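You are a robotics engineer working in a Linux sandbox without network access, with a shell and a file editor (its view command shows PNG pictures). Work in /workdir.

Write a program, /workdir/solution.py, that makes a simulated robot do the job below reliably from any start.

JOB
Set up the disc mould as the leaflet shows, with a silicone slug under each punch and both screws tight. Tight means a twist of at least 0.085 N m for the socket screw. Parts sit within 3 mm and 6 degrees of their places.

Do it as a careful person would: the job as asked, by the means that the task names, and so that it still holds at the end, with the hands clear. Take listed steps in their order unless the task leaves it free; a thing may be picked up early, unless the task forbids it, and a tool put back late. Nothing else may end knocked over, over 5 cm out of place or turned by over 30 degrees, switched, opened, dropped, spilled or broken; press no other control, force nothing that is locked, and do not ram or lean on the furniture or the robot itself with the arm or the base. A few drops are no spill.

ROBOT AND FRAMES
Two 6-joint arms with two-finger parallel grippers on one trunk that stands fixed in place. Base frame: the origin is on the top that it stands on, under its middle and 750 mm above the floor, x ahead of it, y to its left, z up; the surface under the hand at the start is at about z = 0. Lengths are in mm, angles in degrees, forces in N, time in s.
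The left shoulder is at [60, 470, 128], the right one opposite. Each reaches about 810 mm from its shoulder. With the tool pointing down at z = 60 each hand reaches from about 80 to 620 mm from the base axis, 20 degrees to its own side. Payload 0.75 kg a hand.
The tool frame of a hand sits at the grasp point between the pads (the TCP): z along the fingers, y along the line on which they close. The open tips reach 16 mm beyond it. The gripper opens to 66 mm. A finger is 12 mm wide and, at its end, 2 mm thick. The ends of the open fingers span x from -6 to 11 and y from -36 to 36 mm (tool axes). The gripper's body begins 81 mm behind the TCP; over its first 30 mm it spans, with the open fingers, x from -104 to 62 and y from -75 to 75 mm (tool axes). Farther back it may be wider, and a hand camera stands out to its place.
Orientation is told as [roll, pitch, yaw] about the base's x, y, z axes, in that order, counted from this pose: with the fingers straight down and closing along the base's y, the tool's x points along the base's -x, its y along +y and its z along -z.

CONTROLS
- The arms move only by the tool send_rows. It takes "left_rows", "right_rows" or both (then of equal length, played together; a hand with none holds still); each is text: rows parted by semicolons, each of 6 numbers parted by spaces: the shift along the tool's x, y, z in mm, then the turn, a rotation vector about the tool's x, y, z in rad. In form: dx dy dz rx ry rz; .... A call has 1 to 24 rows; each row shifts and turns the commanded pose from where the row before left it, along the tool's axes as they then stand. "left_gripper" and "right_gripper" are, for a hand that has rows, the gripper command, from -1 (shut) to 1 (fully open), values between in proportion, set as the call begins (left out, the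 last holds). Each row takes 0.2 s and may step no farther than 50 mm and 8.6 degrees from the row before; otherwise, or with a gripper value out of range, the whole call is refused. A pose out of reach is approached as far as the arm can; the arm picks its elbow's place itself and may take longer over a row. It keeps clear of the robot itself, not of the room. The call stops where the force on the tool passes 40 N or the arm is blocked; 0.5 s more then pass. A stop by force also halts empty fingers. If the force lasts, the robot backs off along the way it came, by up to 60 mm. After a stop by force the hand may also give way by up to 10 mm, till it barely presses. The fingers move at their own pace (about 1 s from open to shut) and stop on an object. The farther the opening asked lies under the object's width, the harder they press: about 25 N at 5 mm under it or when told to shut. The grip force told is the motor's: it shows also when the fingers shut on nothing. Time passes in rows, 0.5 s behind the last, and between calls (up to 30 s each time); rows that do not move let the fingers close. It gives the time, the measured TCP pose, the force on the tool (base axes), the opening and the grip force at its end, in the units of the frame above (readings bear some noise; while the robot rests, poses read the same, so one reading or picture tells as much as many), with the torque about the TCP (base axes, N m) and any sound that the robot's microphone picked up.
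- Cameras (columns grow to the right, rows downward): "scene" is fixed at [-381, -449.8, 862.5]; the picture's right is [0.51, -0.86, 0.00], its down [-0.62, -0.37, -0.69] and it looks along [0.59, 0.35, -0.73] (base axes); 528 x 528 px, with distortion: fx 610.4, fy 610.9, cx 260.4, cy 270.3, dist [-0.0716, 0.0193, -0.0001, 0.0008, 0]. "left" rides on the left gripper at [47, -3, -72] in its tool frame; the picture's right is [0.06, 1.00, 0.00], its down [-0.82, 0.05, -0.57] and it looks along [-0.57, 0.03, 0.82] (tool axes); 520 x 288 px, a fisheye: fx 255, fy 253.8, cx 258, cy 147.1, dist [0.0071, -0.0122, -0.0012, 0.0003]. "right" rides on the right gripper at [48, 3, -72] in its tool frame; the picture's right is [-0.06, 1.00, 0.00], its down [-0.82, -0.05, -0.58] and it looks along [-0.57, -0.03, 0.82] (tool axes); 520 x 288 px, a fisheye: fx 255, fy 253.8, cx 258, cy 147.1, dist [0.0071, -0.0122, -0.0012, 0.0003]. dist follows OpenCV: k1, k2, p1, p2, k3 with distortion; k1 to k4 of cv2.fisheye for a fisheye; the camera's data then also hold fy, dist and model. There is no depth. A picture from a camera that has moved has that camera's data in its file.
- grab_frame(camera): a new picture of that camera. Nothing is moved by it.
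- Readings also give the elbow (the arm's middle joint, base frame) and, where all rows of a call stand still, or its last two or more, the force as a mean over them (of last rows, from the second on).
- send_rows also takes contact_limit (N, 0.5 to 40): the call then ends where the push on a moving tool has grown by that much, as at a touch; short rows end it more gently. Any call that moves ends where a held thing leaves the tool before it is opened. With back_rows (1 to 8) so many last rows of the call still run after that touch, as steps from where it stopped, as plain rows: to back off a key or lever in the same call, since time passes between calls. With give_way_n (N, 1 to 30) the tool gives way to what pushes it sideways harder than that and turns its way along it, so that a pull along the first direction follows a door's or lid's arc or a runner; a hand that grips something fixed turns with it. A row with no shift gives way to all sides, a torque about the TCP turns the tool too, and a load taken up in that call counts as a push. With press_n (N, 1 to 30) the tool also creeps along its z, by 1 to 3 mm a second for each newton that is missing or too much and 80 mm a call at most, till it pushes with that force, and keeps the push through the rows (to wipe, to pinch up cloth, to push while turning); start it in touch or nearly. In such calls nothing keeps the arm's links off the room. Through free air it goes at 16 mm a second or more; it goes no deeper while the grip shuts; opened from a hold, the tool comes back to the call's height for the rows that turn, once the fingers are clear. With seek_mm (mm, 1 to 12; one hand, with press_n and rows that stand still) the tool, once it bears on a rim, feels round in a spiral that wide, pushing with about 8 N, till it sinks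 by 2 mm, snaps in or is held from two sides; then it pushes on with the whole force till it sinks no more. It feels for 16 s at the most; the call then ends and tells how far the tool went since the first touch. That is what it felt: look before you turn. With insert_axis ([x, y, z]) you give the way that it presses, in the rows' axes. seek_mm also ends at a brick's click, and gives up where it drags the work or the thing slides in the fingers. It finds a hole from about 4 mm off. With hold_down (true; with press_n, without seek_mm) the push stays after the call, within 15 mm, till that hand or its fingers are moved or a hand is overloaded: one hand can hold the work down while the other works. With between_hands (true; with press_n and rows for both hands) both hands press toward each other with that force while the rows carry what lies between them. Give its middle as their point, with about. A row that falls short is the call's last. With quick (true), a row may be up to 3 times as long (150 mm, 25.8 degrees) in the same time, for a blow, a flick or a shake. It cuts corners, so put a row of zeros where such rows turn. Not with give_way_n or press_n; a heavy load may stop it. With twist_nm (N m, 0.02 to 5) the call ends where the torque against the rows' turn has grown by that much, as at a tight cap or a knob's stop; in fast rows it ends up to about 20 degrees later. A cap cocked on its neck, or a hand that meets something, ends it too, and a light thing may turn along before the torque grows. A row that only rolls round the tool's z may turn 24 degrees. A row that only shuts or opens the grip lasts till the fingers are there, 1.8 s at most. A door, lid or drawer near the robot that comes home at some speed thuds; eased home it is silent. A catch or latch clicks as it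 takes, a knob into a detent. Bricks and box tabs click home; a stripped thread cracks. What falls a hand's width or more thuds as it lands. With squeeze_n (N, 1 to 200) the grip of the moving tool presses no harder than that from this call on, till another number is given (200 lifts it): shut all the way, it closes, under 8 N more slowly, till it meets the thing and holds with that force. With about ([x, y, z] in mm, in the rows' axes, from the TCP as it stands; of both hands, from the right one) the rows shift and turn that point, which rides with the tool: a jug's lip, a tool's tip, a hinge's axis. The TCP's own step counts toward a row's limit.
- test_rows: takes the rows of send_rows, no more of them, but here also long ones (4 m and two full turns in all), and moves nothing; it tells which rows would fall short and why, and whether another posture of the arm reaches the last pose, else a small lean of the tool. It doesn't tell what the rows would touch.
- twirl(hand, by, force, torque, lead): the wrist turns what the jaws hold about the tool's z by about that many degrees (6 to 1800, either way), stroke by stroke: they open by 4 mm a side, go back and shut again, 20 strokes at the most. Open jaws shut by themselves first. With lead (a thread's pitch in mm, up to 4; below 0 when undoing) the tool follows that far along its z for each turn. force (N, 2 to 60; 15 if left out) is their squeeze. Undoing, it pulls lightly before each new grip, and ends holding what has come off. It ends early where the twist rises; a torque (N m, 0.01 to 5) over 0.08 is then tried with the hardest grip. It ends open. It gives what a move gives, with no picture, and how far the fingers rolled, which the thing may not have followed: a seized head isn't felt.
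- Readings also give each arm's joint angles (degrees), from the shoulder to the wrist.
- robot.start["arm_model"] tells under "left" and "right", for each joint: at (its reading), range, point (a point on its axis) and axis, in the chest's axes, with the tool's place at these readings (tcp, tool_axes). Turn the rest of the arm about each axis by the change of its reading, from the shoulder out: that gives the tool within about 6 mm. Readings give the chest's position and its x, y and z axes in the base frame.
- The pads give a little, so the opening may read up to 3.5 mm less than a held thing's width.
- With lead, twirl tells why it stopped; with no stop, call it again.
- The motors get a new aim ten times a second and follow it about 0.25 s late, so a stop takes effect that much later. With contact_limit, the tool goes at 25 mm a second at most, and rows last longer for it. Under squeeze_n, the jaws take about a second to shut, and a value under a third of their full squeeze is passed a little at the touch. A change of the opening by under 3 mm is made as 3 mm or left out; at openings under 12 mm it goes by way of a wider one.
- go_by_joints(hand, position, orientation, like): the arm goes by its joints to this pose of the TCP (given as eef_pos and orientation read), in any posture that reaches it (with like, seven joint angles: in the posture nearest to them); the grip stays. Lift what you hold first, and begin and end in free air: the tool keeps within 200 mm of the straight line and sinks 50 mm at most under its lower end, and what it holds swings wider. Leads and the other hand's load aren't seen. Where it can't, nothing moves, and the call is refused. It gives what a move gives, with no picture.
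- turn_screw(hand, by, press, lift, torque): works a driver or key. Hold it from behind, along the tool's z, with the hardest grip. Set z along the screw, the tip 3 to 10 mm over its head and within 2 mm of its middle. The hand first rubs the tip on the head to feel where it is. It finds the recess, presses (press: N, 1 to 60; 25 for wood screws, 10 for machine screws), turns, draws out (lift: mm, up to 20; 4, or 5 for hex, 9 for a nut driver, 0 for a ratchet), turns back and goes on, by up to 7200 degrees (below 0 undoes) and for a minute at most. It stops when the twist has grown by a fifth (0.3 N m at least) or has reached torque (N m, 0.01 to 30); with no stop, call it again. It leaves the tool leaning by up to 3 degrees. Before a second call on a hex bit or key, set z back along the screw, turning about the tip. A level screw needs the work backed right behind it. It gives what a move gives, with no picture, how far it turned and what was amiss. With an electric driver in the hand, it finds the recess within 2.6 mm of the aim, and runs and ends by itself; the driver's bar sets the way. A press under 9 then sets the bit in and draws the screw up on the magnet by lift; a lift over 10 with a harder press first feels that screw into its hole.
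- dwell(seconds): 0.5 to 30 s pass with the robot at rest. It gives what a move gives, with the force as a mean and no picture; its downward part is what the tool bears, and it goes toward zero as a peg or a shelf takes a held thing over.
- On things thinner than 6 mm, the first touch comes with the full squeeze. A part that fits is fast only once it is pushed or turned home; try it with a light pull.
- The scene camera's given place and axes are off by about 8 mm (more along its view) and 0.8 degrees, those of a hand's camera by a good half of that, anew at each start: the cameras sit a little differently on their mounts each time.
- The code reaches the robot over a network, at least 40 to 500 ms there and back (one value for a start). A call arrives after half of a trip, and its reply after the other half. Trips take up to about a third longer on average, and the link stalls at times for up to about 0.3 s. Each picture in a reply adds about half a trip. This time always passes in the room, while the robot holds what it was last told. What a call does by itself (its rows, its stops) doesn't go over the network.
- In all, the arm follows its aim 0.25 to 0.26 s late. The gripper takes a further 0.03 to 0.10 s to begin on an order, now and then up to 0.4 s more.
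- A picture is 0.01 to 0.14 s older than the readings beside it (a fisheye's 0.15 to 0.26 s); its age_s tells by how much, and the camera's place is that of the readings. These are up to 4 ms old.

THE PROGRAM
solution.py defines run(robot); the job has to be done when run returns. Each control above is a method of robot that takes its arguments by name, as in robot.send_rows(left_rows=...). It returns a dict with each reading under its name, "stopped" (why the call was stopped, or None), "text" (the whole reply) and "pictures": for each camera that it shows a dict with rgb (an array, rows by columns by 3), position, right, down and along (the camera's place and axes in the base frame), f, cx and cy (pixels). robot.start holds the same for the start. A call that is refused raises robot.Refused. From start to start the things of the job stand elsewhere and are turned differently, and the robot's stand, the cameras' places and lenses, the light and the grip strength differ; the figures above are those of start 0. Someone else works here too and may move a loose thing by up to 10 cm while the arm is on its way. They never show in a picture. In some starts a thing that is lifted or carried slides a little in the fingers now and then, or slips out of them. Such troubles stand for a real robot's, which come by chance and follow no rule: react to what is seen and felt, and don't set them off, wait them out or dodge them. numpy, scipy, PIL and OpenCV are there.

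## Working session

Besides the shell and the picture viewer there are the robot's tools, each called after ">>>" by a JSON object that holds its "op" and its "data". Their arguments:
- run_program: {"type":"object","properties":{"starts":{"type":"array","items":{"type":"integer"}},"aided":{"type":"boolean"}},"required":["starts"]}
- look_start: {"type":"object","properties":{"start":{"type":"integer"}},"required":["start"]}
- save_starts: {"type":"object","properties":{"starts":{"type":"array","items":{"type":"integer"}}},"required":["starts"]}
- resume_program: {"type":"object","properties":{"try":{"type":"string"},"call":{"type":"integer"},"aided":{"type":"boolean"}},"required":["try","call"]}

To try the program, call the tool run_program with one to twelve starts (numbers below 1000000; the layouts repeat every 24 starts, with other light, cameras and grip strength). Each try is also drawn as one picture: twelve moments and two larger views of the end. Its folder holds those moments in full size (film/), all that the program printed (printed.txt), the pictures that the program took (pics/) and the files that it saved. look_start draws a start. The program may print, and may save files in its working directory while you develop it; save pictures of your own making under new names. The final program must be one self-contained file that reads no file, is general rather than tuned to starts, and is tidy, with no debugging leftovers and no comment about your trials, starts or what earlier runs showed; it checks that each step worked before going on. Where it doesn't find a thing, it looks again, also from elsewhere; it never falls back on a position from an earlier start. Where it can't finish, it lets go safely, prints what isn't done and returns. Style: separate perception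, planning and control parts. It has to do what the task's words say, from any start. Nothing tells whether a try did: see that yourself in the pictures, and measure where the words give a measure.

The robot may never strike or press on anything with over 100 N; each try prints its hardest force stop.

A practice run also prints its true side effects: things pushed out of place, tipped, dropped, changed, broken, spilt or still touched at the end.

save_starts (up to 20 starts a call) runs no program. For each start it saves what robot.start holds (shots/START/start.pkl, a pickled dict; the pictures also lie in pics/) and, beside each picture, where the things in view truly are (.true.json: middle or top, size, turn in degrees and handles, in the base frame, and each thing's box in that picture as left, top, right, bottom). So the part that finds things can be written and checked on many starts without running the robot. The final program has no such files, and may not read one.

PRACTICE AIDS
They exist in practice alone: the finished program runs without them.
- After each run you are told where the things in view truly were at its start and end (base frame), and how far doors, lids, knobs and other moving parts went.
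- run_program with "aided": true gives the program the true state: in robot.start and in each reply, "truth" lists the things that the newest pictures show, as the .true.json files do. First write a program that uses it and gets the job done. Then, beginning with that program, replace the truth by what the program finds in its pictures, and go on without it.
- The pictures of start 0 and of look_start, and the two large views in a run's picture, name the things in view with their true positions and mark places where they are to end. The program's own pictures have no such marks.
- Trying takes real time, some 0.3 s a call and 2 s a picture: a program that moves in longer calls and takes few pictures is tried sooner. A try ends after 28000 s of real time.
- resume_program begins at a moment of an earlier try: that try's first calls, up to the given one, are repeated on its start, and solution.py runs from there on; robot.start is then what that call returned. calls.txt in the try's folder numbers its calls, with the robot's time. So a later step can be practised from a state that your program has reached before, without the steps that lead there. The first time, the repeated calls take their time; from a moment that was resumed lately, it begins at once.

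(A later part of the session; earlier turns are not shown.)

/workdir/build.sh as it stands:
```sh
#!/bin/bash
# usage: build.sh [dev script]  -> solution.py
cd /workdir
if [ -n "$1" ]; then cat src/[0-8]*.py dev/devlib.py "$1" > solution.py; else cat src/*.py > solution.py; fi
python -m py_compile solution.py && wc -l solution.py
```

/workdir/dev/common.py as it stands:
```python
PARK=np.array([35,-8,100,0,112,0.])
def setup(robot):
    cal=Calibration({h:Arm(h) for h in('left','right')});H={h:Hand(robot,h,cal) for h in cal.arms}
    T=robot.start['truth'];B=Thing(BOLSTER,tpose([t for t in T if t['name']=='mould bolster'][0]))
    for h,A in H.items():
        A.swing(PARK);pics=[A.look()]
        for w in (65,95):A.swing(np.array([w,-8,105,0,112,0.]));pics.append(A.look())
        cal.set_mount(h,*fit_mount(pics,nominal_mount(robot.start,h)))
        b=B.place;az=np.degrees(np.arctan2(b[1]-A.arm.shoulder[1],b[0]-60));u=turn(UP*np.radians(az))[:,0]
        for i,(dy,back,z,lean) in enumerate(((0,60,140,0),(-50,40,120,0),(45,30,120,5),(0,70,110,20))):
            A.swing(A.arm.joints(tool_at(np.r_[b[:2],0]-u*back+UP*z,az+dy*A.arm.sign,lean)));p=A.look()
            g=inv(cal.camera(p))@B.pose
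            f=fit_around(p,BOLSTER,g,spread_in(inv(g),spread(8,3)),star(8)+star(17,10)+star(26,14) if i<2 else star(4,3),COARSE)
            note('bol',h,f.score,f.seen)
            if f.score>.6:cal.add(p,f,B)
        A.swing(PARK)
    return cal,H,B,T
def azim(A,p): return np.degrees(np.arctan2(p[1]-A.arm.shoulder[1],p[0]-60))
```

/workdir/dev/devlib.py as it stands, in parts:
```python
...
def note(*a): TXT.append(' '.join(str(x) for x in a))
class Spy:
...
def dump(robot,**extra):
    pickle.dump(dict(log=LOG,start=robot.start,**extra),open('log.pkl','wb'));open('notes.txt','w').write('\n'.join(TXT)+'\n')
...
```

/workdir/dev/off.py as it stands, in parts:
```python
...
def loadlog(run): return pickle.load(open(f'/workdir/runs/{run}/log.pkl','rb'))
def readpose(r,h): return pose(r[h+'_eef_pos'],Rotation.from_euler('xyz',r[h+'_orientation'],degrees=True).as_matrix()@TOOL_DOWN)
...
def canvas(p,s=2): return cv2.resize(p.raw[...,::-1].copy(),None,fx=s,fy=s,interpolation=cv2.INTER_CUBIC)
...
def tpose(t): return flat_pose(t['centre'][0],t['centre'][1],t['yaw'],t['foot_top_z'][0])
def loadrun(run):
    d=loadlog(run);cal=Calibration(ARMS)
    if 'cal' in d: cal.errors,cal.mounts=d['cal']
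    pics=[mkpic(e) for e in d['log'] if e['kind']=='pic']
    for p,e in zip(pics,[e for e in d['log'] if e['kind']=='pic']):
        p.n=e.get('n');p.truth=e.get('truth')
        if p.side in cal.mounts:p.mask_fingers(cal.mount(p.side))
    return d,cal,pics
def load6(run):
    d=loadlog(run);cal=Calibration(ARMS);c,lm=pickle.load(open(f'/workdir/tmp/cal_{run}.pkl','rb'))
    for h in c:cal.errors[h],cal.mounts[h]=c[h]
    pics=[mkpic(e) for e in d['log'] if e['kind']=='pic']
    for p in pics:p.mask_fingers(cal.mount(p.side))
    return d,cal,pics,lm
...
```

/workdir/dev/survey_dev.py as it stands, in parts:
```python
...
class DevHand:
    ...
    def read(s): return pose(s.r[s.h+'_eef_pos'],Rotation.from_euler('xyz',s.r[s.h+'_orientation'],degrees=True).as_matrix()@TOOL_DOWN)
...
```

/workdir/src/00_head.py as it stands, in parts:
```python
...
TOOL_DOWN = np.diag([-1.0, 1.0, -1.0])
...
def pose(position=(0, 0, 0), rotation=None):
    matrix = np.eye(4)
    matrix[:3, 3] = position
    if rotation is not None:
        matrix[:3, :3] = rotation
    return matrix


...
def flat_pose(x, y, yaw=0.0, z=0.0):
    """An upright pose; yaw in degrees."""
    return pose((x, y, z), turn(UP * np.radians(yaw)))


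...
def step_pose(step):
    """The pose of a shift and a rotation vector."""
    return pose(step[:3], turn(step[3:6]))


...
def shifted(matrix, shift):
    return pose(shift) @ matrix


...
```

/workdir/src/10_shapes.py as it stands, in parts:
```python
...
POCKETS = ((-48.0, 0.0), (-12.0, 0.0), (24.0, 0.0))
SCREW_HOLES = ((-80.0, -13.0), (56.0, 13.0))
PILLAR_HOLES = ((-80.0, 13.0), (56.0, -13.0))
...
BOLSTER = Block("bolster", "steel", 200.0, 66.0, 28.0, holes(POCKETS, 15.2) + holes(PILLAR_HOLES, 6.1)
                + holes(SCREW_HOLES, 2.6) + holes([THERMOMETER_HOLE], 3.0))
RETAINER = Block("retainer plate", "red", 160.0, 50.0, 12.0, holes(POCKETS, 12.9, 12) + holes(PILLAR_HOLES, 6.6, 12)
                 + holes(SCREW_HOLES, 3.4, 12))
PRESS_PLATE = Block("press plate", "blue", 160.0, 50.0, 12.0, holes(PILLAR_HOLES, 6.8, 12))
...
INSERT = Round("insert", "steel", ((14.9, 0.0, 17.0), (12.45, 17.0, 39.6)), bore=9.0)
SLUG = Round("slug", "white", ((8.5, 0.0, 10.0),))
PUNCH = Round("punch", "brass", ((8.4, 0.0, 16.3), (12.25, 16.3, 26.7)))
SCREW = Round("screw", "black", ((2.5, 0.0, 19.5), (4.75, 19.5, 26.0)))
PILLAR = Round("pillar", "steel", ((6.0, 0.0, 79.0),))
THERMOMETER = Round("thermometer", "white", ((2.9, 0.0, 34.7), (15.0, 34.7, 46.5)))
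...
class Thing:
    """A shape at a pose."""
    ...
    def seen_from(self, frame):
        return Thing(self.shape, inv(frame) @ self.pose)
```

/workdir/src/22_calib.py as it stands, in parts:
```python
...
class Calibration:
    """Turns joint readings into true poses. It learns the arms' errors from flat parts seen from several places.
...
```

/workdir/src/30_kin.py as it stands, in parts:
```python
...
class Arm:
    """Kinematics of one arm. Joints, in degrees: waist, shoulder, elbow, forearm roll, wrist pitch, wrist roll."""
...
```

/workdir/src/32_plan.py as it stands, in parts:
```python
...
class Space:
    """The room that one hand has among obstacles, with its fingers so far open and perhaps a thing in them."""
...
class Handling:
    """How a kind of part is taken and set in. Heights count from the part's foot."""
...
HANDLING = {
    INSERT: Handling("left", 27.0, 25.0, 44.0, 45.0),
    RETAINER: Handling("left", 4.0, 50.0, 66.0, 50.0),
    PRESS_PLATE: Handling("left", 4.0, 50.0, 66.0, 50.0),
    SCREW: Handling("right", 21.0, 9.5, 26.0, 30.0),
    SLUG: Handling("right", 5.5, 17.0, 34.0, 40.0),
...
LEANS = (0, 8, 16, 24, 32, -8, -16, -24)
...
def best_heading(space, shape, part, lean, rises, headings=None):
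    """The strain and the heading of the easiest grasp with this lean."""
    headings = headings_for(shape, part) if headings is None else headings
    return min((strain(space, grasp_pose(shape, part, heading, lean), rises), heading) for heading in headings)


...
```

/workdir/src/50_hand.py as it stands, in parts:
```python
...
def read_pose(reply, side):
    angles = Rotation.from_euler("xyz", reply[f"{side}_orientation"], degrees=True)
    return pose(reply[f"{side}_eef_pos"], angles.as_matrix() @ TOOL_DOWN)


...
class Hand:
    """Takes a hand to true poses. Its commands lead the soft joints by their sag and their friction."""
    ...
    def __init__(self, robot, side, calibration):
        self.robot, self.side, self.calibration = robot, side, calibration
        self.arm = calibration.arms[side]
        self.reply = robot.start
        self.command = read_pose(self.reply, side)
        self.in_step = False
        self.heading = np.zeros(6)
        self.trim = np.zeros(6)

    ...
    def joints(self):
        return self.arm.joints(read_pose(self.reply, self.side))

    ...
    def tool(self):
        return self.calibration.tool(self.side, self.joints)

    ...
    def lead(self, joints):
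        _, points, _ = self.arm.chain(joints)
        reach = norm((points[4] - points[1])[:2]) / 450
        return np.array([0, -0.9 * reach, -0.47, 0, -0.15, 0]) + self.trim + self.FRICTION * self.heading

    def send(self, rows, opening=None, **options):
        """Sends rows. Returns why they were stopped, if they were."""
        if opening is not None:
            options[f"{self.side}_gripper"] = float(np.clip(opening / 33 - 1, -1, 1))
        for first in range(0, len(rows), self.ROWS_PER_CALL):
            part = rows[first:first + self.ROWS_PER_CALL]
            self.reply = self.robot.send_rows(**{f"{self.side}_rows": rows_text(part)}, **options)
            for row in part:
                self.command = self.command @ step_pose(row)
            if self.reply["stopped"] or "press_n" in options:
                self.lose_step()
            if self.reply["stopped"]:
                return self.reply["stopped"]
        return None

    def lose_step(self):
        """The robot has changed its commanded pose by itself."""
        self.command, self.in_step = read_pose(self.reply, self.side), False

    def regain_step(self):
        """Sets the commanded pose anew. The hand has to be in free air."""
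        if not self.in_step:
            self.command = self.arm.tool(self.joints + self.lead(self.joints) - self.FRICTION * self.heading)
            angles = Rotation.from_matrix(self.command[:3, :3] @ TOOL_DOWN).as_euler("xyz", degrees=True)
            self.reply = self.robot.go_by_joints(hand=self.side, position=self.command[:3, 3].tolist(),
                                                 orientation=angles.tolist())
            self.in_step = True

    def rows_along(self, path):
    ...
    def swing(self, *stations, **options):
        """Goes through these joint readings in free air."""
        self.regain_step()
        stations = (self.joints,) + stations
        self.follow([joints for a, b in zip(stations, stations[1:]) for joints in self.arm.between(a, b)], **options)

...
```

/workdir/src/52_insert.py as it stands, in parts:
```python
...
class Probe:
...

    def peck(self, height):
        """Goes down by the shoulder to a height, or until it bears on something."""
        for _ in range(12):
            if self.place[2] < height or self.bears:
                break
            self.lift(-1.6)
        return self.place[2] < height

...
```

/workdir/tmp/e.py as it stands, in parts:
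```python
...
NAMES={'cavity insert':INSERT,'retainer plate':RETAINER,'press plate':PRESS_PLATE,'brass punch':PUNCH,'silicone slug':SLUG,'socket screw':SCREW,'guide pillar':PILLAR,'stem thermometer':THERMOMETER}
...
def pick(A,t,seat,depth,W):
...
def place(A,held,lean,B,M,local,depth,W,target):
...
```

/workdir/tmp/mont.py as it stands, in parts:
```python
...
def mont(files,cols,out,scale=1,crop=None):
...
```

```bash
cd /workdir && cat runs/017_start0/notes.txt
```

```text
none lag mean [ 0.04 -0.35  0.42  0.02 -0.85  0.13] sd [0.04 0.22 0.23 0.13 0.33 0.11] tip sd [0.59 0.46 2.26] step sd [0.5  0.14 0.73]
    [-4.  -3.8 -1.1 -1.2 -2.7 -2.6 -2.  -1.4 -1.2 -1.3 -0.9 -0.5 -0.6 -1. ] [-3.2 -2.3 -1.7 -1.2 -1.6 -1.9 -1.  -1.2 -0.7 -0.8 -0.5 -2.1 -2.  -2. ]
    [-0.7 -0.7 -0.6 -0.5 -0.4 -0.4 -0.4 -0.5 -0.6 -0.6 -0.6 -0.5 -0.3 -0.3] [-1.1 -1.  -0.9 -0.8 -0.8 -0.9 -0.9 -0.9 -0.7 -0.7 -0.6 -0.8 -0.8 -0.5]
    [-10.1  -8.5  -6.7  -6.1  -7.6  -6.3  -4.8  -4.4  -4.1  -4.   -2.7  -1.6  -1.3  -1.4] [-3.3 -2.5 -1.1 -1.2 -0.7  0.4 -0.4  0.3 -0.5 -0.2  0.5 -1.1  0.1  0.5]
roll1 lag mean [-0.1  -0.74  1.39  0.09 -1.33  0.05] sd [0.07 0.4  0.47 0.11 0.23 0.14] tip sd [1.82 0.51 0.86] step sd [0.58 0.27 0.99]
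    [-3.6 -2.4 -1.4 -1.9 -1.4 -0.5 -0.9 -0.4  0.7  0.8 -0.1  0.  -0.7 -0.7] [-2.7 -1.6 -1.4 -0.1  0.4 -0.3  0.2 -0.3 -0.5 -0.1  0.1 -0.3 -0.3  0.5]
    [ 0.3 -0.  -0.3 -0.   0.  -0.5 -0.3  0.2  0.1 -0.3  0.  -0.1 -0.2 -0.4] [-0.7 -0.3 -0.3  0.7  0.2  0.9  0.9  0.   0.2  0.5  0.5  0.7  0.5  0.5]
    [-5.1 -3.3 -2.3 -0.8  0.2  1.3  1.1  1.8  2.7  2.6  1.2  2.2  1.6  1.9] [0.7 1.8 1.9 1.6 1.7 1.1 2.3 2.2 1.3 1.4 2.5 0.8 1.8 1.4]
roll4 lag mean [-0.15 -1.79  2.53  0.1  -1.42  0.01] sd [0.04 0.57 0.89 0.08 0.3  0.17] tip sd [3.42 0.4  0.94] step sd [0.69 0.42 0.63]
    [2.5 2.9 4.  3.4 3.3 3.8 4.9 3.1 3.2 3.1 3.5 2.5 2.9 2.2] [0.5 1.4 1.8 3.4 3.4 3.1 3.  3.3 3.7 3.4 5.  4.7 4.3 4.4]
    [0.7 0.4 1.  0.7 0.9 0.5 0.7 0.7 1.2 1.5 1.2 0.8 0.5 1.5] [1.1 0.9 0.8 1.1 1.3 0.3 0.2 1.3 0.3 1.  0.4 0.6 0.5 0.7]
    [-6.2 -4.6 -3.9 -4.4 -2.9 -1.9 -0.9 -3.  -2.2 -2.2 -1.5 -1.8 -1.9 -1.8] [-1.5 -0.2 -0.1  0.   0.5 -0.2  0.7  0.   0.3 -0.2  0.4  0.2  0.1  0.7]
roll8 lag mean [-0.25 -4.09  5.82  0.07 -2.44 -0.  ] sd [0.08 0.68 0.95 0.1  0.28 0.18] tip sd [3.81 0.55 0.86] step sd [0.73 0.45 0.76]
    [12.4 12.6 12.9 12.6 14.  12.9 13.9 14.3 13.5 14.1 13.2 14.9 14.8 14.2] [12.6 14.1 14.8 15.1 15.9 16.3 16.5 16.4 15.3 15.4 17.1 17.1 17.2 17.3]
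    [0.7 0.8 1.6 1.4 1.3 1.1 1.5 0.8 0.8 1.3 1.2 1.  1.6 1.8] [1.4 1.4 1.4 1.6 1.8 2.2 2.3 1.5 1.9 1.6 1.6 1.  1.2 2.2]
    [-3.8 -3.  -2.6 -1.9 -2.4 -1.5 -0.6  0.4  0.3 -0.5 -2.  -2.1 -1.7 -1.7] [-8.3 -6.3 -4.8 -3.9 -3.6 -2.3 -0.9 -0.  -1.3 -2.4 -1.6 -0.7 -0.5 -0.4]
wig lag mean [-0.35 -5.06  8.03  0.28 -3.69 -0.56] sd [0.05 0.26 0.41 0.08 0.5  0.14] tip sd [0.76 0.4  3.39] step sd [0.84 0.56 0.77]
    [24.  24.3 25.5 25.4 24.9 25.5 25.6 25.8 25.8 25.3 26.3 26.7 25.6 25.3] [23.9 24.5 26.3 26.4 26.7 25.7 24.5 24.7 25.3 25.3 25.4 23.6 24.2 24.2]
    [1.1 0.7 1.2 1.6 1.5 1.5 1.8 1.8 2.4 2.5 2.2 1.3 1.5 2.2] [3.  1.6 2.2 2.1 2.4 2.2 0.4 2.  1.8 2.1 1.8 1.7 1.7 1.7]
    [-10.2  -8.5  -7.4  -6.   -4.1  -4.5  -4.   -2.7  -2.1  -2.   -1.   -0.8   0.3  -0.5] [-8.  -6.2 -4.8 -4.3 -3.8 -3.2 -2.6 -1.3 -1.2 -1.5 -0.7 -2.2 -0.7  0.5]
sh lag mean [-0.74 -4.99  8.11  0.02 -4.06 -0.52] sd [0.1  0.15 0.22 0.15 0.27 0.17] tip sd [0.79 0.92 1.46] step sd [0.86 0.26 1.18]
    [24.3 25.3 23.3 24.6 24.1 25.2 24.7 24.3 24.4 24.4 23.9 23.1 23.  24. ] [22.7 23.8 23.3 24.3 24.5 25.  25.4 25.5 25.2 24.8 25.7 24.8 25.3 23.7]
    [4.2 3.9 3.7 3.8 3.9 3.7 3.9 4.1 4.  4.4 5.1 5.1 5.1 4.9] [5.8 5.7 5.5 5.9 5.7 5.7 5.7 5.7 5.6 5.6 6.1 6.  5.8 6.1]
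    [-1.4  0.6 -0.6 -0.1  1.5  1.2  2.   2.8  3.6  4.1  1.   2.7  4.2  3.4] [-1.  -0.1  1.5  1.8  2.1  3.6  4.   4.8  5.4  3.6  4.2  3.8  5.1  3. ]
fore lag mean [-0.76 -5.34  7.49  0.16 -2.81 -0.36] sd [0.11 0.18 0.55 0.13 0.72 0.21] tip sd [0.86 0.75 2.92] step sd [0.65 0.56 0.64]
    [25.5 24.5 24.6 25.2 25.7 25.7 23.9 24.3 24.3 24.5 25.9 24.9 26.1 26.1] [24.1 24.2 25.7 25.8 26.3 26.3 26.7 26.4 27.  26.1 26.3 26.5 27.1 27.2]
    [7.6 8.  7.6 7.2 7.2 6.5 6.4 5.7 6.  6.4 6.3 6.6 6.7 7.2] [7.5 6.7 6.5 5.3 5.2 5.5 5.4 6.3 6.  5.6 7.  7.1 6.3 6.3]
    [-3.8 -4.1 -2.5 -1.3  0.  -1.  -2.5 -1.9 -0.4  0.3  0.8  2.   2.4  2.1] [0.8 2.  3.  2.8 3.  3.1 0.5 1.7 2.  1.1 0.8 2.  2.5 2.9]
```

```bash
cd /workdir
cat tmp/mont.py; python - <<'E'
from dev.off import *
ims=[]
for run in ('006_start2','006_start12','006_start19'):
    d,cal,pics,lm=load6(run)
    for h,ks in(('left',(1,2,4)),('right',(0,1,4))):
        ps=[p for p in pics if p.side==h]
        ims+=[canvas(ps[k],1) for k in ks]
mont(ims,3,'tmp/a.png')
E
```

```text
import sys,cv2,numpy as np
def mont(files,cols,out,scale=1,crop=None):
    ims=[]
    for f in files:
        im=cv2.imread(f) if isinstance(f,str) else f
        if crop: im=im[crop[1]:crop[3],crop[0]:crop[2]]
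        if scale!=1: im=cv2.resize(im,None,fx=scale,fy=scale,interpolation=cv2.INTER_CUBIC if scale>1 else cv2.INTER_AREA)
        ims.append(im)
    h=max(i.shape[0] for i in ims);w=max(i.shape[1] for i in ims)
    rows=(len(ims)+cols-1)//cols
    M=np.zeros((rows*h,cols*w,3),np.uint8)
    for k,i in enumerate(ims):
        M[k//cols*h:k//cols*h+i.shape[0],k%cols*w:k%cols*w+i.shape[1]]=i
    cv2.imwrite(out,M)
if __name__=='__main__':
    mont(sys.argv[4:],int(sys.argv[2]),sys.argv[1],float(sys.argv[3]))
```

View /workdir/tmp/a.png

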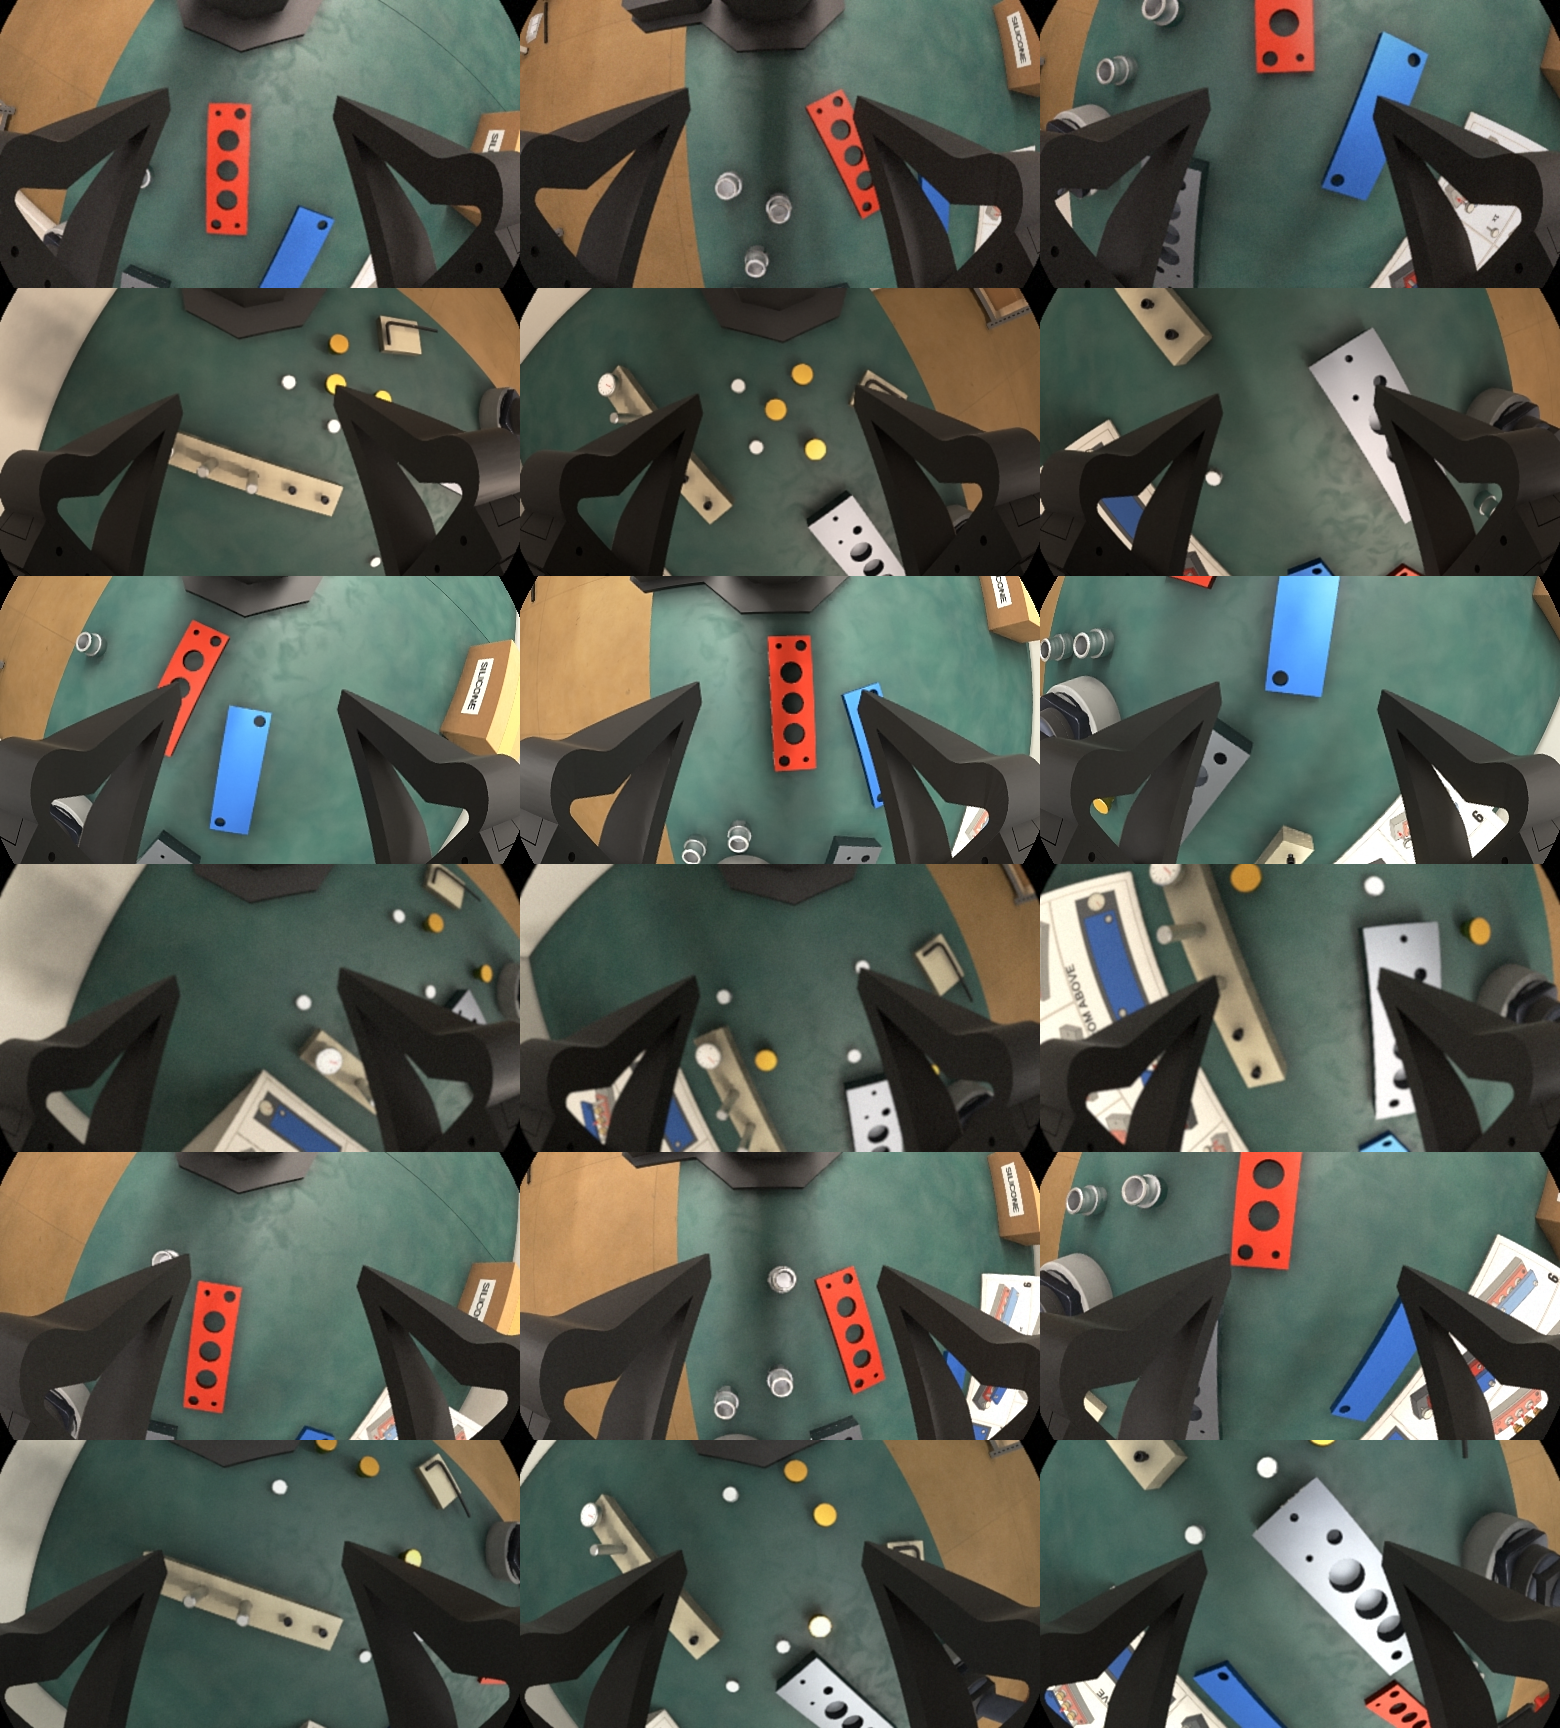

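```bash
cd /workdir && python - <<'E'
import re
s=open('src/50_hand.py').read()
s=s.replace('''        self.in_step = False
        self.heading''','''        self.in_step = False
        self.heading''')
s=s.replace('''        """Sets the commanded pose anew. The hand has to be in free air."""
        if not self.in_step:
            self.command = self.arm.tool(self.joints + self.lead(self.joints) - self.FRICTION * self.heading)
            angles = Rotation.from_matrix(self.command[:3, :3] @ TOOL_DOWN).as_euler("xyz", degrees=True)
            self.reply = self.robot.go_by_joints(hand=self.side, position=self.command[:3, 3].tolist(),
                                                 orientation=angles.tolist())
            self.in_step = True
''','''        """Sets the commanded pose anew, since a sum of rows drifts. The hand has to be in free air."""
        self.trim[:], self.heading[:] = 0, 0
        self.command = self.arm.tool(self.joints + self.lead(self.joints))
        angles = Rotation.from_matrix(self.command[:3, :3] @ TOOL_DOWN).as_euler("xyz", degrees=True)
        self.reply = self.robot.go_by_joints(hand=self.side, position=self.command[:3, 3].tolist(),
                                             orientation=angles.tolist(), like=self.reply[f"{self.side}_joint angles"])
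''')
s=s.replace('''        self.in_step = False
''','').replace('''                self.lose_step()''','''                self.command = read_pose(self.reply, self.side)''')
s=s.replace('''    def lose_step(self):
        """The robot has changed its commanded pose by itself."""
        self.command, self.in_step = read_pose(self.reply, self.side), False

''','')
open('src/50_hand.py','w').write(s)
s=open('src/52_insert.py').read()
s=s.replace('''    def peck(self, height):
        """Goes down by the shoulder to a height, or until it bears on something."""
        for _ in range(12):
            if self.place[2] < height or self.bears:
                break
''','''    def peck(self, height):
        """Goes down by the shoulder to a height, or until it bears on something."""
        for _ in range(12):
            if self.place[2] < height or self.lag - self.free_lag > self.TOUCH + 2.5 * (self.place[2] > height + 4):
                break
''')
open('src/52_insert.py','w').write(s)
E
python -c "
import pickle
d=pickle.load(open('runs/013_start0/log.pkl','rb'));print([k for k in d['log'][-2]['r']]); print(d['log'][-1]['truth'][-3:])"
cat > dev/e10.py <<'E'
def run(robot):
    robot=Spy(robot);cal=None
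    try:
        d=pickle.load(open('/workdir/runs/010_start0/log.pkl','rb'))
        cal=Calibration({h:Arm(h) for h in('left','right')});cal.errors,cal.mounts=d['cal'];H={h:Hand(robot,h,cal) for h in cal.arms};B=Thing(BOLSTER,d['B'])
        W=[B]+[Thing(NAMES[t['name']],shifted(tpose(t),(-2,-1.5,0))) for t in d['start']['truth'] if t['name'] in NAMES and t['name'] not in('cavity insert','retainer plate','socket screw')]
        W+=[Thing(INSERT,B.pose@flat_pose(x,y,0,10)) for x,y in POCKETS]+[Thing(RETAINER,B.pose@flat_pose(-12,0,0,28))]+[Thing(SCREW,B.pose@flat_pose(x,y,0,z)) for (x,y),z in zip(SCREW_HOLES,(26,20))]
        M=[t.seen_from(B.pose) for t in [B]+W[-6:]];A=H['right']
        HANDLING[SLUG]=Handling("right", 6.0, 17.0, 34.0, 40.0, 7)
        def do(sh,xy,rim,depth,target):
            t=[t for t in W if t.shape is sh and t.place[2]<6][0];robot.tag=sh.name;note('call',robot.n)
            local=flat_pose(*xy,0,rim-depth);held,lean=pick(A,t,B.pose@local,depth,W);place(A,held,lean,B,M,local,depth,W,target)
        for k,xy in enumerate(POCKETS): do(SLUG,xy,49.6,4,M[1+k]);M.pop();W.pop()
        for k,xy in enumerate(POCKETS): do(PUNCH,xy,49.6,12,M[1+k])
        for k,xy in enumerate(PILLAR_HOLES): do(PILLAR,xy,40,30,M[4])
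    finally: dump(robot,cal=(cal.errors,cal.mounts),B=B.pose)
E
cat dev/common.py dev/e4lib.py dev/e10.py > tmp/e.py; ./build.sh tmp/e.py; tail -3 runs/013_start0/calls.txt | cut -c1-200
```

```text
['stopped', 'text', 'clock', 'left_eef_pos', 'left_orientation', 'left_ft_force', 'left_moment', 'left_finger_gap', 'left_gripper_force', 'left_joint angles', 'left_elbow', 'right_eef_pos', 'right_orientation', 'right_ft_force', 'right_moment', 'right_finger_gap', 'right_gripper_force', 'right_joint angles', 'right_elbow', "right joints allow a turn about the tool's z of", 'chest position', 'chest axes', 'truth']
[{'name': 'guide pillar', 'centre': [259.0, -362.0, 44.0], 'size': [12.0, 12.0, 80.0], 'yaw': -88.0, 'tilt': 0, 'foot_top_z': [4.0, 84.0]}, {'name': 'stem thermometer', 'centre': [262.0, -420.0, 28.0], 'size': [30.0, 30.0, 47.0], 'yaw': -88.0, 'tilt': 0, 'foot_top_z': [4.0, 51.0]}, {'name': 'socket screw', 'centre': [148.0, 25.0, 39.0], 'size': [10.0, 10.0, 26.0], 'yaw': -74.0, 'tilt': 0, 'foot_top_z': [26.0, 52.0]}]
1191 solution.py
383 633.0 s send_rows
384 634.5 s send_rows
385 634.9 s grab_frame
```

>>> {"op": "resume_program", "data": {"try": "013_start0", "call": 385, "aided": true}}

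```text
start 0: the program crashed; ended at 768 s after 117 calls; force stops 0; side effects: none; picture: runs/018_start0/film.png
truly, at the start (base frame, mm): mould bolster middle [206.0, -31.0, 14.0], turned -53.0 degrees; cavity insert middle [71.0, 120.0, 20.0], turned -108.0 degrees; silicone slug middle [161.0, -240.0, 6.0], turned -119.0 degrees; brass punch middle [105.0, -194.0, 14.0], turned -66.0 degrees; cavity insert middle [74.0, 179.0, 20.0], turned -60.0 degrees; silicone slug middle [193.0, -302.0, 6.0], turned -57.0 degrees; brass punch middle [99.0, -280.0, 14.0], turned -79.0 degrees; silicone slug middle [179.0, -339.0, 6.0], turned -87.0 degrees; brass punch middle [178.0, -400.0, 14.0], turned -81.0 degrees; retainer plate middle [176.0, 216.0, 6.0], turned -89.0 degrees; press plate middle [280.0, 218.0, 6.0], turned -115.0 degrees; guide pillar middle [257.0, -312.0, 44.0], turned -88.0 degrees; guide pillar middle [259.0, -362.0, 44.0], turned -88.0 degrees; stem thermometer middle [262.0, -420.0, 28.0], turned -88.0 degrees; socket screw middle [253.0, -222.0, 26.0], turned -88.0 degrees; socket screw middle [255.0, -264.0, 26.0], turned -88.0 degrees
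truly, at the end (base frame, mm): mould bolster middle [206.0, -31.0, 14.0], turned -53.0 degrees; cavity insert middle [220.0, -51.0, 30.0], turned -88.0 degrees; silicone slug middle [177.0, 7.0, 36.0], turned -114.0 degrees; brass punch middle [105.0, -194.0, 14.0], turned -66.0 degrees; cavity insert middle [198.0, -22.0, 30.0], turned -42.0 degrees; silicone slug middle [193.0, -302.0, 6.0], turned -57.0 degrees; brass punch middle [99.0, -280.0, 14.0], turned -79.0 degrees; cavity insert middle [178.0, 7.0, 30.0], turned -105.0 degrees; silicone slug middle [179.0, -339.0, 6.0], turned -87.0 degrees; brass punch middle [178.0, -400.0, 14.0], turned -81.0 degrees; retainer plate middle [199.0, -22.0, 34.0], turned -54.0 degrees; press plate middle [280.0, 218.0, 6.0], turned -115.0 degrees; guide pillar middle [257.0, -312.0, 44.0], turned -88.0 degrees; stem thermometer middle [262.0, -420.0, 28.0], turned -88.0 degrees; socket screw middle [148.0, 25.0, 39.0], turned -74.0 degrees; socket screw middle [249.0, -68.0, 33.0], turned -151.0 degrees
Traceback (most recent call last):
  File "solution.py", line 1188, in run
    for k,xy in enumerate(POCKETS): do(SLUG,xy,49.6,4,M[1+k]);M.pop();W.pop()
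                                    ~~^^^^^^^^^^^^^^^^^^^^^^^
  File "solution.py", line 1187, in do
    local=flat_pose(*xy,0,rim-depth);held,lean=pick(A,t,B.pose@local,depth,W);place(A,held,lean,B,M,local,depth,W,target)
                                               ~~~~^^^^^^^^^^^^^^^^^^^^^^^^^^
  File "solution.py", line 1131, in pick
    h=HANDLING[t.shape];lean,hd=plan_grasp(t,seat,depth,W);note('pick',t.shape.name,lean,hd)
                                ~~~~~~~~~~^^^^^^^^^^^^^^^^
  File "solution.py", line 827, in plan_grasp
    raise Trouble(f"no grasp suits the {shape.name}")
<run_path>.Trouble: no grasp suits the slug
```

```bash
cd /workdir; cat runs/018_start0/notes.txt
```

```text
call 0
pick slug 0 60.0
 loc slug 0.88 1.00 [-0.23  1.28 -0.63]
 loc slug 0.87 1.00 [ 0.26  0.52 -0.47]
 at 1.0001476123374196 [-0.97  0.14  0.11  0.02  0.03 -0.16]
 shut 15.6 6.9
 held 0.72 0.55 [-0.16  0.01  0.48  0.02 -1.27 -0.  ] gap 15.6
 held 0.78 0.53 [-0.49 -0.08 -0.06  0.1   7.22  0.04] gap 15.6
 mould 0.77 0.56 [ 0.12 -0.22 -0.09] target 0.64 0.30 [ 0.23 -0.07 -0.05]
 held 0.87 0.53 [-0.09 -0.02  0.62  0.08  1.38 -0.03] gap 15.6
 mould 0.74 0.52 [ 0.41 -0.   -0.37] target 0.82 0.24 [-0.05 -0.07  0.  ]
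 aimed [-0.65  0.45  1.37  0.28  1.88  0.12] 34
 peck False [ 0.67  1.31 -0.12  0.28  1.89  0.11] 3.4245830735905827
 held 0.85 0.53 [-0.17 -0.06  0.41  0.32  0.29 -0.12] gap 15.6
 mould 0.75 0.49 [ 0.37  0.22 -0.28] target 0.82 0.18 [ 0.03 -0.03  0.01]
  seen [ 0.58  1.19 -0.62 -0.04  2.19  0.2 ]
 wiggle False [-0.25 -0.8  -1.63 -0.22  2.58  0.3 ] 4.244059157337996
 held 0.90 0.53 [-0.12  0.06  0.3   0.09  0.09 -0.1 ] gap 15.6
 mould 0.77 0.47 [ 0.57  0.22 -0.37] target 0.86 0.12 [ 0.22 -0.15 -0.01]
  seen [-0.08 -0.36 -1.81 -0.32  2.67  0.39]
 aimed [ 1.9  -0.25  6.21 -0.23  1.87  0.32] 46
 peck True [ 1.22  0.71 -3.55 -0.11  2.78  0.22] 1.5491324717933095
 sink False [ 1.88  0.78 -4.37 -0.13  2.58  0.19] 5.6427030417568895
 held 0.76 0.57 [-0.03  0.21  0.2  -0.59  0.33  0.11] gap 15.6
 mould 0.72 0.48 [ 0.21  0.14 -0.13] target 0.78 0.19 [0.15 0.15 0.03]
 now [ 1.77  0.6  -4.84  0.48  2.9   0.15]
[([177.0, 7.0, 36.0], 0), ([193.0, -302.0, 6.0], 0), ([179.0, -339.0, 6.0], 0)]
call 117
```

```bash
cd /workdir && python - <<'E'
from dev.off import *
d,cal,pics=loadrun('018_start0')
A=ARMS['right'];prev=None;cmd=None
for e in d['log']:
    if e['kind']=='pic': print(e['n'],'pic');continue
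    r=e['r'];T=readpose(r,'right');q=A.joints(T)
    if e['kind']=='go_by_joints': cmd=pose(e['k']['position'],Rotation.from_euler('xyz',e['k']['orientation'],degrees=True).as_matrix()@TOOL_DOWN)
    elif 'right_rows' in e['k'] and cmd is not None:
        for row in e['k']['right_rows'].split(';'): cmd=cmd@step_pose(np.array(row.split(),float))
    c=A.joints(cmd)
    if 14<e['n']<62: print(e['n'],'dc',(c-pc)[[0,1,2,4]],'dq',(q-prev)[:5],'lag',(c-q)[:5],'z %.1f'%T[2,3])
    prev=q;pc=c
E
```

```text
Traceback (most recent call last):
  File "<stdin>", line 10, in <module>
  File "/workdir/src/30_kin.py", line 44, in joints
    wrist = tool[:3, 3] - self.HAND * tool[:3, 2] - self.shoulder
            ~~~~^^^^^^^
TypeError: 'NoneType' object is not subscriptable
```

```bash
cd /workdir && cat > dev/lagview.py <<'E'
from dev.off import *
def lags(run,side,a,b,show=True):
    d=loadlog(run);A=ARMS[side];prev=None;cmd=None;pc=None;out=[]
    for e in d['log']:
        if e['kind']=='pic':
            if show and a<e['n']<b:print(e['n'],'pic')
            continue
        r=e['r'];T=readpose(r,side);q=A.joints(T)
        if e['kind']=='go_by_joints':
            if e['k']['hand']!=side:continue
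            cmd=pose(e['k']['position'],Rotation.from_euler('xyz',e['k']['orientation'],degrees=True).as_matrix()@TOOL_DOWN)
        elif side+'_rows' in e['k'] and cmd is not None:
            for row in e['k'][side+'_rows'].split(';'): cmd=cmd@step_pose(np.array(row.split(),float))
        else: continue
        c=A.joints(cmd)
        if pc is not None:
            out.append((e['n'],c-pc,q-prev,c-q,q))
            if show and a<e['n']<b: print(e['n'],'dc',(c-pc)[[0,1,2,4]],'dq',(q-prev)[:5],'lag',(c-q)[:5],'z %.1f'%T[2,3])
        prev=q;pc=c
    return out
if __name__=='__main__': lags(sys.argv[1],sys.argv[2],int(sys.argv[3]),int(sys.argv[4]))
E
python dev/lagview.py 018_start0 right 14 66
```

```text
15 dc [ 10.03  39.72 -64.55  25.43] dq [  9.84  39.19 -63.2   -0.13  24.44] lag [ 0.12  0.04 -1.77  0.1   0.83] z 95.4
16 pic
17 dc [ -0.36  -5.65  12.   -14.53] dq [ -0.06  -3.66  10.09   0.23 -13.1 ] lag [-0.19 -1.95  0.14  0.04 -0.61] z 76.8
18 pic
19 dc [ 0.    1.26 -0.    0.  ] dq [-0.05 -0.09  0.79  0.   -0.61] lag [-0.13 -0.6  -0.65  0.04 -0.  ] z 73.6
20 dc [ 0.   -0.   -0.95 -0.  ] dq [-0.07 -0.04 -0.66  0.01  0.3 ] lag [-0.06 -0.56 -0.94  0.03 -0.3 ] z 77.4
21 dc [ 0.    0.37 -0.    0.  ] dq [ 0.04  0.01 -0.06 -0.04 -0.54] lag [-0.1  -0.2  -0.87  0.07  0.24] z 77.9
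22 dc [ 0.    0.42  0.   -0.  ] dq [-0.04  0.28 -0.01  0.02  0.12] lag [-0.05 -0.07 -0.87  0.05  0.12] z 75.4
23 dc [0.32 0.   0.86 0.  ] dq [ 0.16  0.12  0.11 -0.02 -0.01] lag [ 0.11 -0.18 -0.12  0.07  0.14] z 73.8
24 dc [-0.33 -0.    0.18 -0.  ] dq [-0.1   0.02  0.43  0.03  0.05] lag [-0.13 -0.2  -0.36  0.04  0.09] z 71.3
25 dc [ 0.   -1.59  0.   -0.  ] dq [-0.02 -0.01  0.05  0.01  0.06] lag [-0.1  -1.78 -0.42  0.03  0.03] z 71.1
26 dc [-0.   -0.65  0.   -0.  ] dq [-0.01 -0.44 -0.04  0.14  0.46] lag [-0.09 -1.99 -0.37 -0.11 -0.43] z 74.9
27 dc [ 0.   -0.21 -0.    0.  ] dq [-0.02 -0.26 -0.02 -0.01 -0.12] lag [-0.08 -1.94 -0.36 -0.1  -0.31] z 77.3
28 dc [-0.    1.32  0.   -0.  ] dq [-0.01 -0.02 -0.03 -0.01 -0.26] lag [-0.07 -0.6  -0.33 -0.09 -0.05] z 77.7
29 dc [-0.    0.41  0.   -0.  ] dq [ 0.01  0.08  0.11 -0.06 -0.16] lag [-0.07 -0.27 -0.44 -0.02  0.11] z 76.5
30 dc [ 0.    0.26  0.   -0.  ] dq [ 0.01  0.01  0.   -0.02 -0.01] lag [-0.08 -0.02 -0.44 -0.01  0.11] z 76.4
31 dc [-0.    0.25 -0.    0.  ] dq [ 0.01  0.41 -0.02 -0.07  0.42] lag [-0.09 -0.17 -0.42  0.06 -0.3 ] z 72.8
32 dc [ 0.   -1.41  0.   -0.  ] dq [-0.02 -0.01  0.    0.01  0.1 ] lag [-0.07 -1.58 -0.42  0.05 -0.41] z 72.8
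33 dc [ 0.32  0.   -1.12  0.  ] dq [ 0.13  0.01 -1.36  0.1   0.13] lag [ 0.12 -1.59 -0.19 -0.05 -0.54] z 80.0
34 dc [ 0.    1.62 -0.    0.  ] dq [ 0.03  0.72 -0.06  0.02 -0.16] lag [ 0.08 -0.68 -0.13 -0.07 -0.38] z 74.1
35 dc [-0.37  0.    1.23  0.  ] dq [-0.19  0.02  0.85  0.03 -0.19] lag [-0.1  -0.7   0.25 -0.1  -0.19] z 69.4
36 dc [ 0.  -1.8  0.   0. ] dq [ 0.04 -0.57  0.57 -0.12 -0.09] lag [-0.14 -1.93 -0.32  0.02 -0.1 ] z 71.4
37 dc [ 0.   -0.62  0.   -0.  ] dq [-0.11 -0.63  0.01  0.02  0.  ] lag [-0.03 -1.92 -0.33  0.   -0.1 ] z 76.8
38 dc [ 0.    1.26 -0.    0.  ] dq [ 0.02  0.01 -0.06 -0.07 -0.12] lag [-0.05 -0.67 -0.27  0.07  0.01] z 77.1
39 dc [-0.    0.33 -0.    0.  ] dq [ 0.02 -0.03  0.04  0.23 -0.03] lag [-0.07 -0.31 -0.3  -0.16  0.04] z 77.1
40 dc [-0.    0.34  0.   -0.  ] dq [-0.04  0.21 -0.09 -0.3   0.09] lag [-0.03 -0.18 -0.22  0.14 -0.05] z 75.8
41 dc [ 0.    0.18  0.   -0.  ] dq [ 0.01  0.15  0.11  0.22 -0.07] lag [-0.04 -0.14 -0.33 -0.08  0.02] z 73.9
42 dc [ 0.34 -0.   -0.82  0.  ] dq [ 0.08  0.18 -0.15 -0.01  0.08] lag [ 0.22 -0.33 -1.   -0.07 -0.05] z 73.1
43 dc [ 0.    0.   -0.17  0.  ] dq [ 0.03  0.19 -0.56 -0.02  0.07] lag [ 0.19 -0.52 -0.61 -0.05 -0.13] z 74.4
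44 dc [ 0.   -0.    0.71 -0.  ] dq [ 0.08  0.02 -0.03  0.02  0.  ] lag [ 0.11 -0.54  0.13 -0.07 -0.13] z 74.4
45 dc [-0.33 -0.    0.2  -0.  ] dq [-0.09  0.01  0.4   0.02 -0.32] lag [-0.14 -0.54 -0.07 -0.08  0.19] z 72.3
46 dc [ 0.   -1.47  0.   -0.  ] dq [-0.09  0.01  0.   -0.07  0.68] lag [-0.04 -2.03 -0.07 -0.01 -0.5 ] z 71.9
47 dc [ 0.   -0.55  0.   -0.  ] dq [-0.03 -0.54  0.07 -0.01 -0.04] lag [-0.02 -2.05 -0.14 -0.   -0.46] z 76.2
48 dc [-0.    1.19 -0.   -0.  ] dq [ 0.03 -0.05  0.05 -0.01 -0.3 ] lag [-0.05 -0.8  -0.19  0.   -0.16] z 76.5
49 dc [ 0.    0.27  0.   -0.  ] dq [ 0.02 -0.01  0.02 -0.11 -0.  ] lag [-0.06 -0.53 -0.21  0.12 -0.16] z 76.5
50 dc [-0.    0.26 -0.    0.  ] dq [-0.03 -0.    0.03  0.07 -0.11] lag [-0.03 -0.26 -0.24  0.05 -0.04] z 76.4
51 dc [-0.    0.25  0.   -0.  ] dq [-0.1   0.34  0.01  0.24 -0.06] lag [ 0.07 -0.35 -0.24 -0.19  0.02] z 73.4
52 dc [ 0.38 -0.   -0.65 -0.  ] dq [ 0.21  0.16 -0.1   0.01  0.14] lag [ 0.25 -0.51 -0.79 -0.2  -0.12] z 72.5
53 dc [ 0.    0.19  0.   -0.  ] dq [ 0.    0.08 -0.12 -0.02 -0.25] lag [ 0.25 -0.4  -0.67 -0.18  0.13] z 72.6
54 dc [ 0.    0.19  0.   -0.  ] dq [ 0.1   0.25 -0.14  0.    0.2 ] lag [ 0.14 -0.46 -0.52 -0.18 -0.07] z 71.1
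55 dc [ 0.    0.19 -0.    0.  ] dq [ 0.    0.02 -0.02 -0.   -0.  ] lag [ 0.14 -0.3  -0.5  -0.18 -0.07] z 71.0
56 pic
57 dc [-0.27  0.   -0.    0.4 ] dq [-0.16  0.18 -0.13 -0.17  0.34] lag [ 0.03 -0.48 -0.37 -0.02 -0.  ] z 70.0
58 dc [ 0.    0.19 -0.   -0.  ] dq [0. 0. 0. 0. 0.] lag [ 0.03 -0.3  -0.37 -0.02 -0.  ] z 70.0
59 pic
60 dc [-0.   -1.81  0.   -0.  ] dq [ 0.    0.03 -0.15  0.11  0.32] lag [ 0.03 -2.14 -0.22 -0.13 -0.33] z 70.4
61 dc [-0.  -0.8  0.  -0. ] dq [-0.05 -0.68  0.03  0.11  0.04] lag [ 0.08 -2.26 -0.25 -0.23 -0.36] z 76.1
62 dc [-0.    1.11 -0.   -0.  ] dq [-0.01 -0.1  -0.11  0.01  0.01] lag [ 0.1  -1.05 -0.14 -0.25 -0.37] z 77.6
63 dc [ 0.    0.32 -0.    0.  ] dq [ 0.01 -0.01  0.01 -0.01 -0.1 ] lag [ 0.09 -0.72 -0.15 -0.24 -0.28] z 77.7
64 dc [-0.    0.33 -0.    0.  ] dq [ 0.    0.06  0.1  -0.01 -0.16] lag [ 0.09 -0.45 -0.25 -0.23 -0.12] z 76.7
65 dc [-0.    0.22  0.   -0.  ] dq [ 0.    0.03 -0.01 -0.   -0.02] lag [ 0.09 -0.26 -0.24 -0.23 -0.1 ] z 76.5
```

```bash
cd /workdir && python - <<'E'
from dev.off import *
d,cal,pics=loadrun('018_start0')
NAMES={'cavity insert':INSERT,'retainer plate':RETAINER,'press plate':PRESS_PLATE,'brass punch':PUNCH,'silicone slug':SLUG,'socket screw':SCREW,'guide pillar':PILLAR,'stem thermometer':THERMOMETER,'mould bolster':BOLSTER}
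T=[t for t in loadlog('010_start0')['start']['truth'] if t['name'] in NAMES]
W=[Thing(NAMES[t['name']],tpose(t)) for t in T]
for t in W:
    if t.shape is SLUG:
        sp=Space('right',[o for o in W if o is not t],34)
        print(t.place,[ (l,)+tuple(np.round(best_heading(sp,SLUG,t.pose,l,(0,12,26,40)),1)) for l in LEANS])
ims=[canvas(p,2)[100:500,300:800] for p in pics[2:]]
mont(ims,4,'tmp/a.png',.75)
E
```

```text
[ 161. -240.    0.] [(0, np.float64(0.7), np.float64(60.0)), (8, np.float64(2.2), np.float64(150.0)), (16, np.float64(2.8), np.float64(180.0)), (24, np.float64(3.3), np.float64(300.0)), (32, np.float64(3.7), np.float64(210.0)), (-8, np.float64(0.7), np.float64(60.0)), (-16, np.float64(0.7), np.float64(60.0)), (-24, np.float64(0.6), np.float64(60.0))]
[ 193. -302.    0.] [(0, np.float64(inf), np.float64(0.0)), (8, np.float64(5.0), np.float64(210.0)), (16, np.float64(3.1), np.float64(285.0)), (24, np.float64(3.4), np.float64(285.0)), (32, np.float64(3.7), np.float64(285.0)), (-8, np.float64(1.9), np.float64(15.0)), (-16, np.float64(1.5), np.float64(105.0)), (-24, np.float64(1.4), np.float64(90.0))]
[ 179. -339.    0.] [(0, np.float64(inf), np.float64(0.0)), (8, np.float64(inf), np.float64(0.0)), (16, np.float64(inf), np.float64(0.0)), (24, np.float64(inf), np.float64(0.0)), (32, np.float64(4.5), np.float64(285.0)), (-8, np.float64(inf), np.float64(0.0)), (-16, np.float64(2.5), np.float64(0.0)), (-24, np.float64(2.3), np.float64(105.0))]
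```

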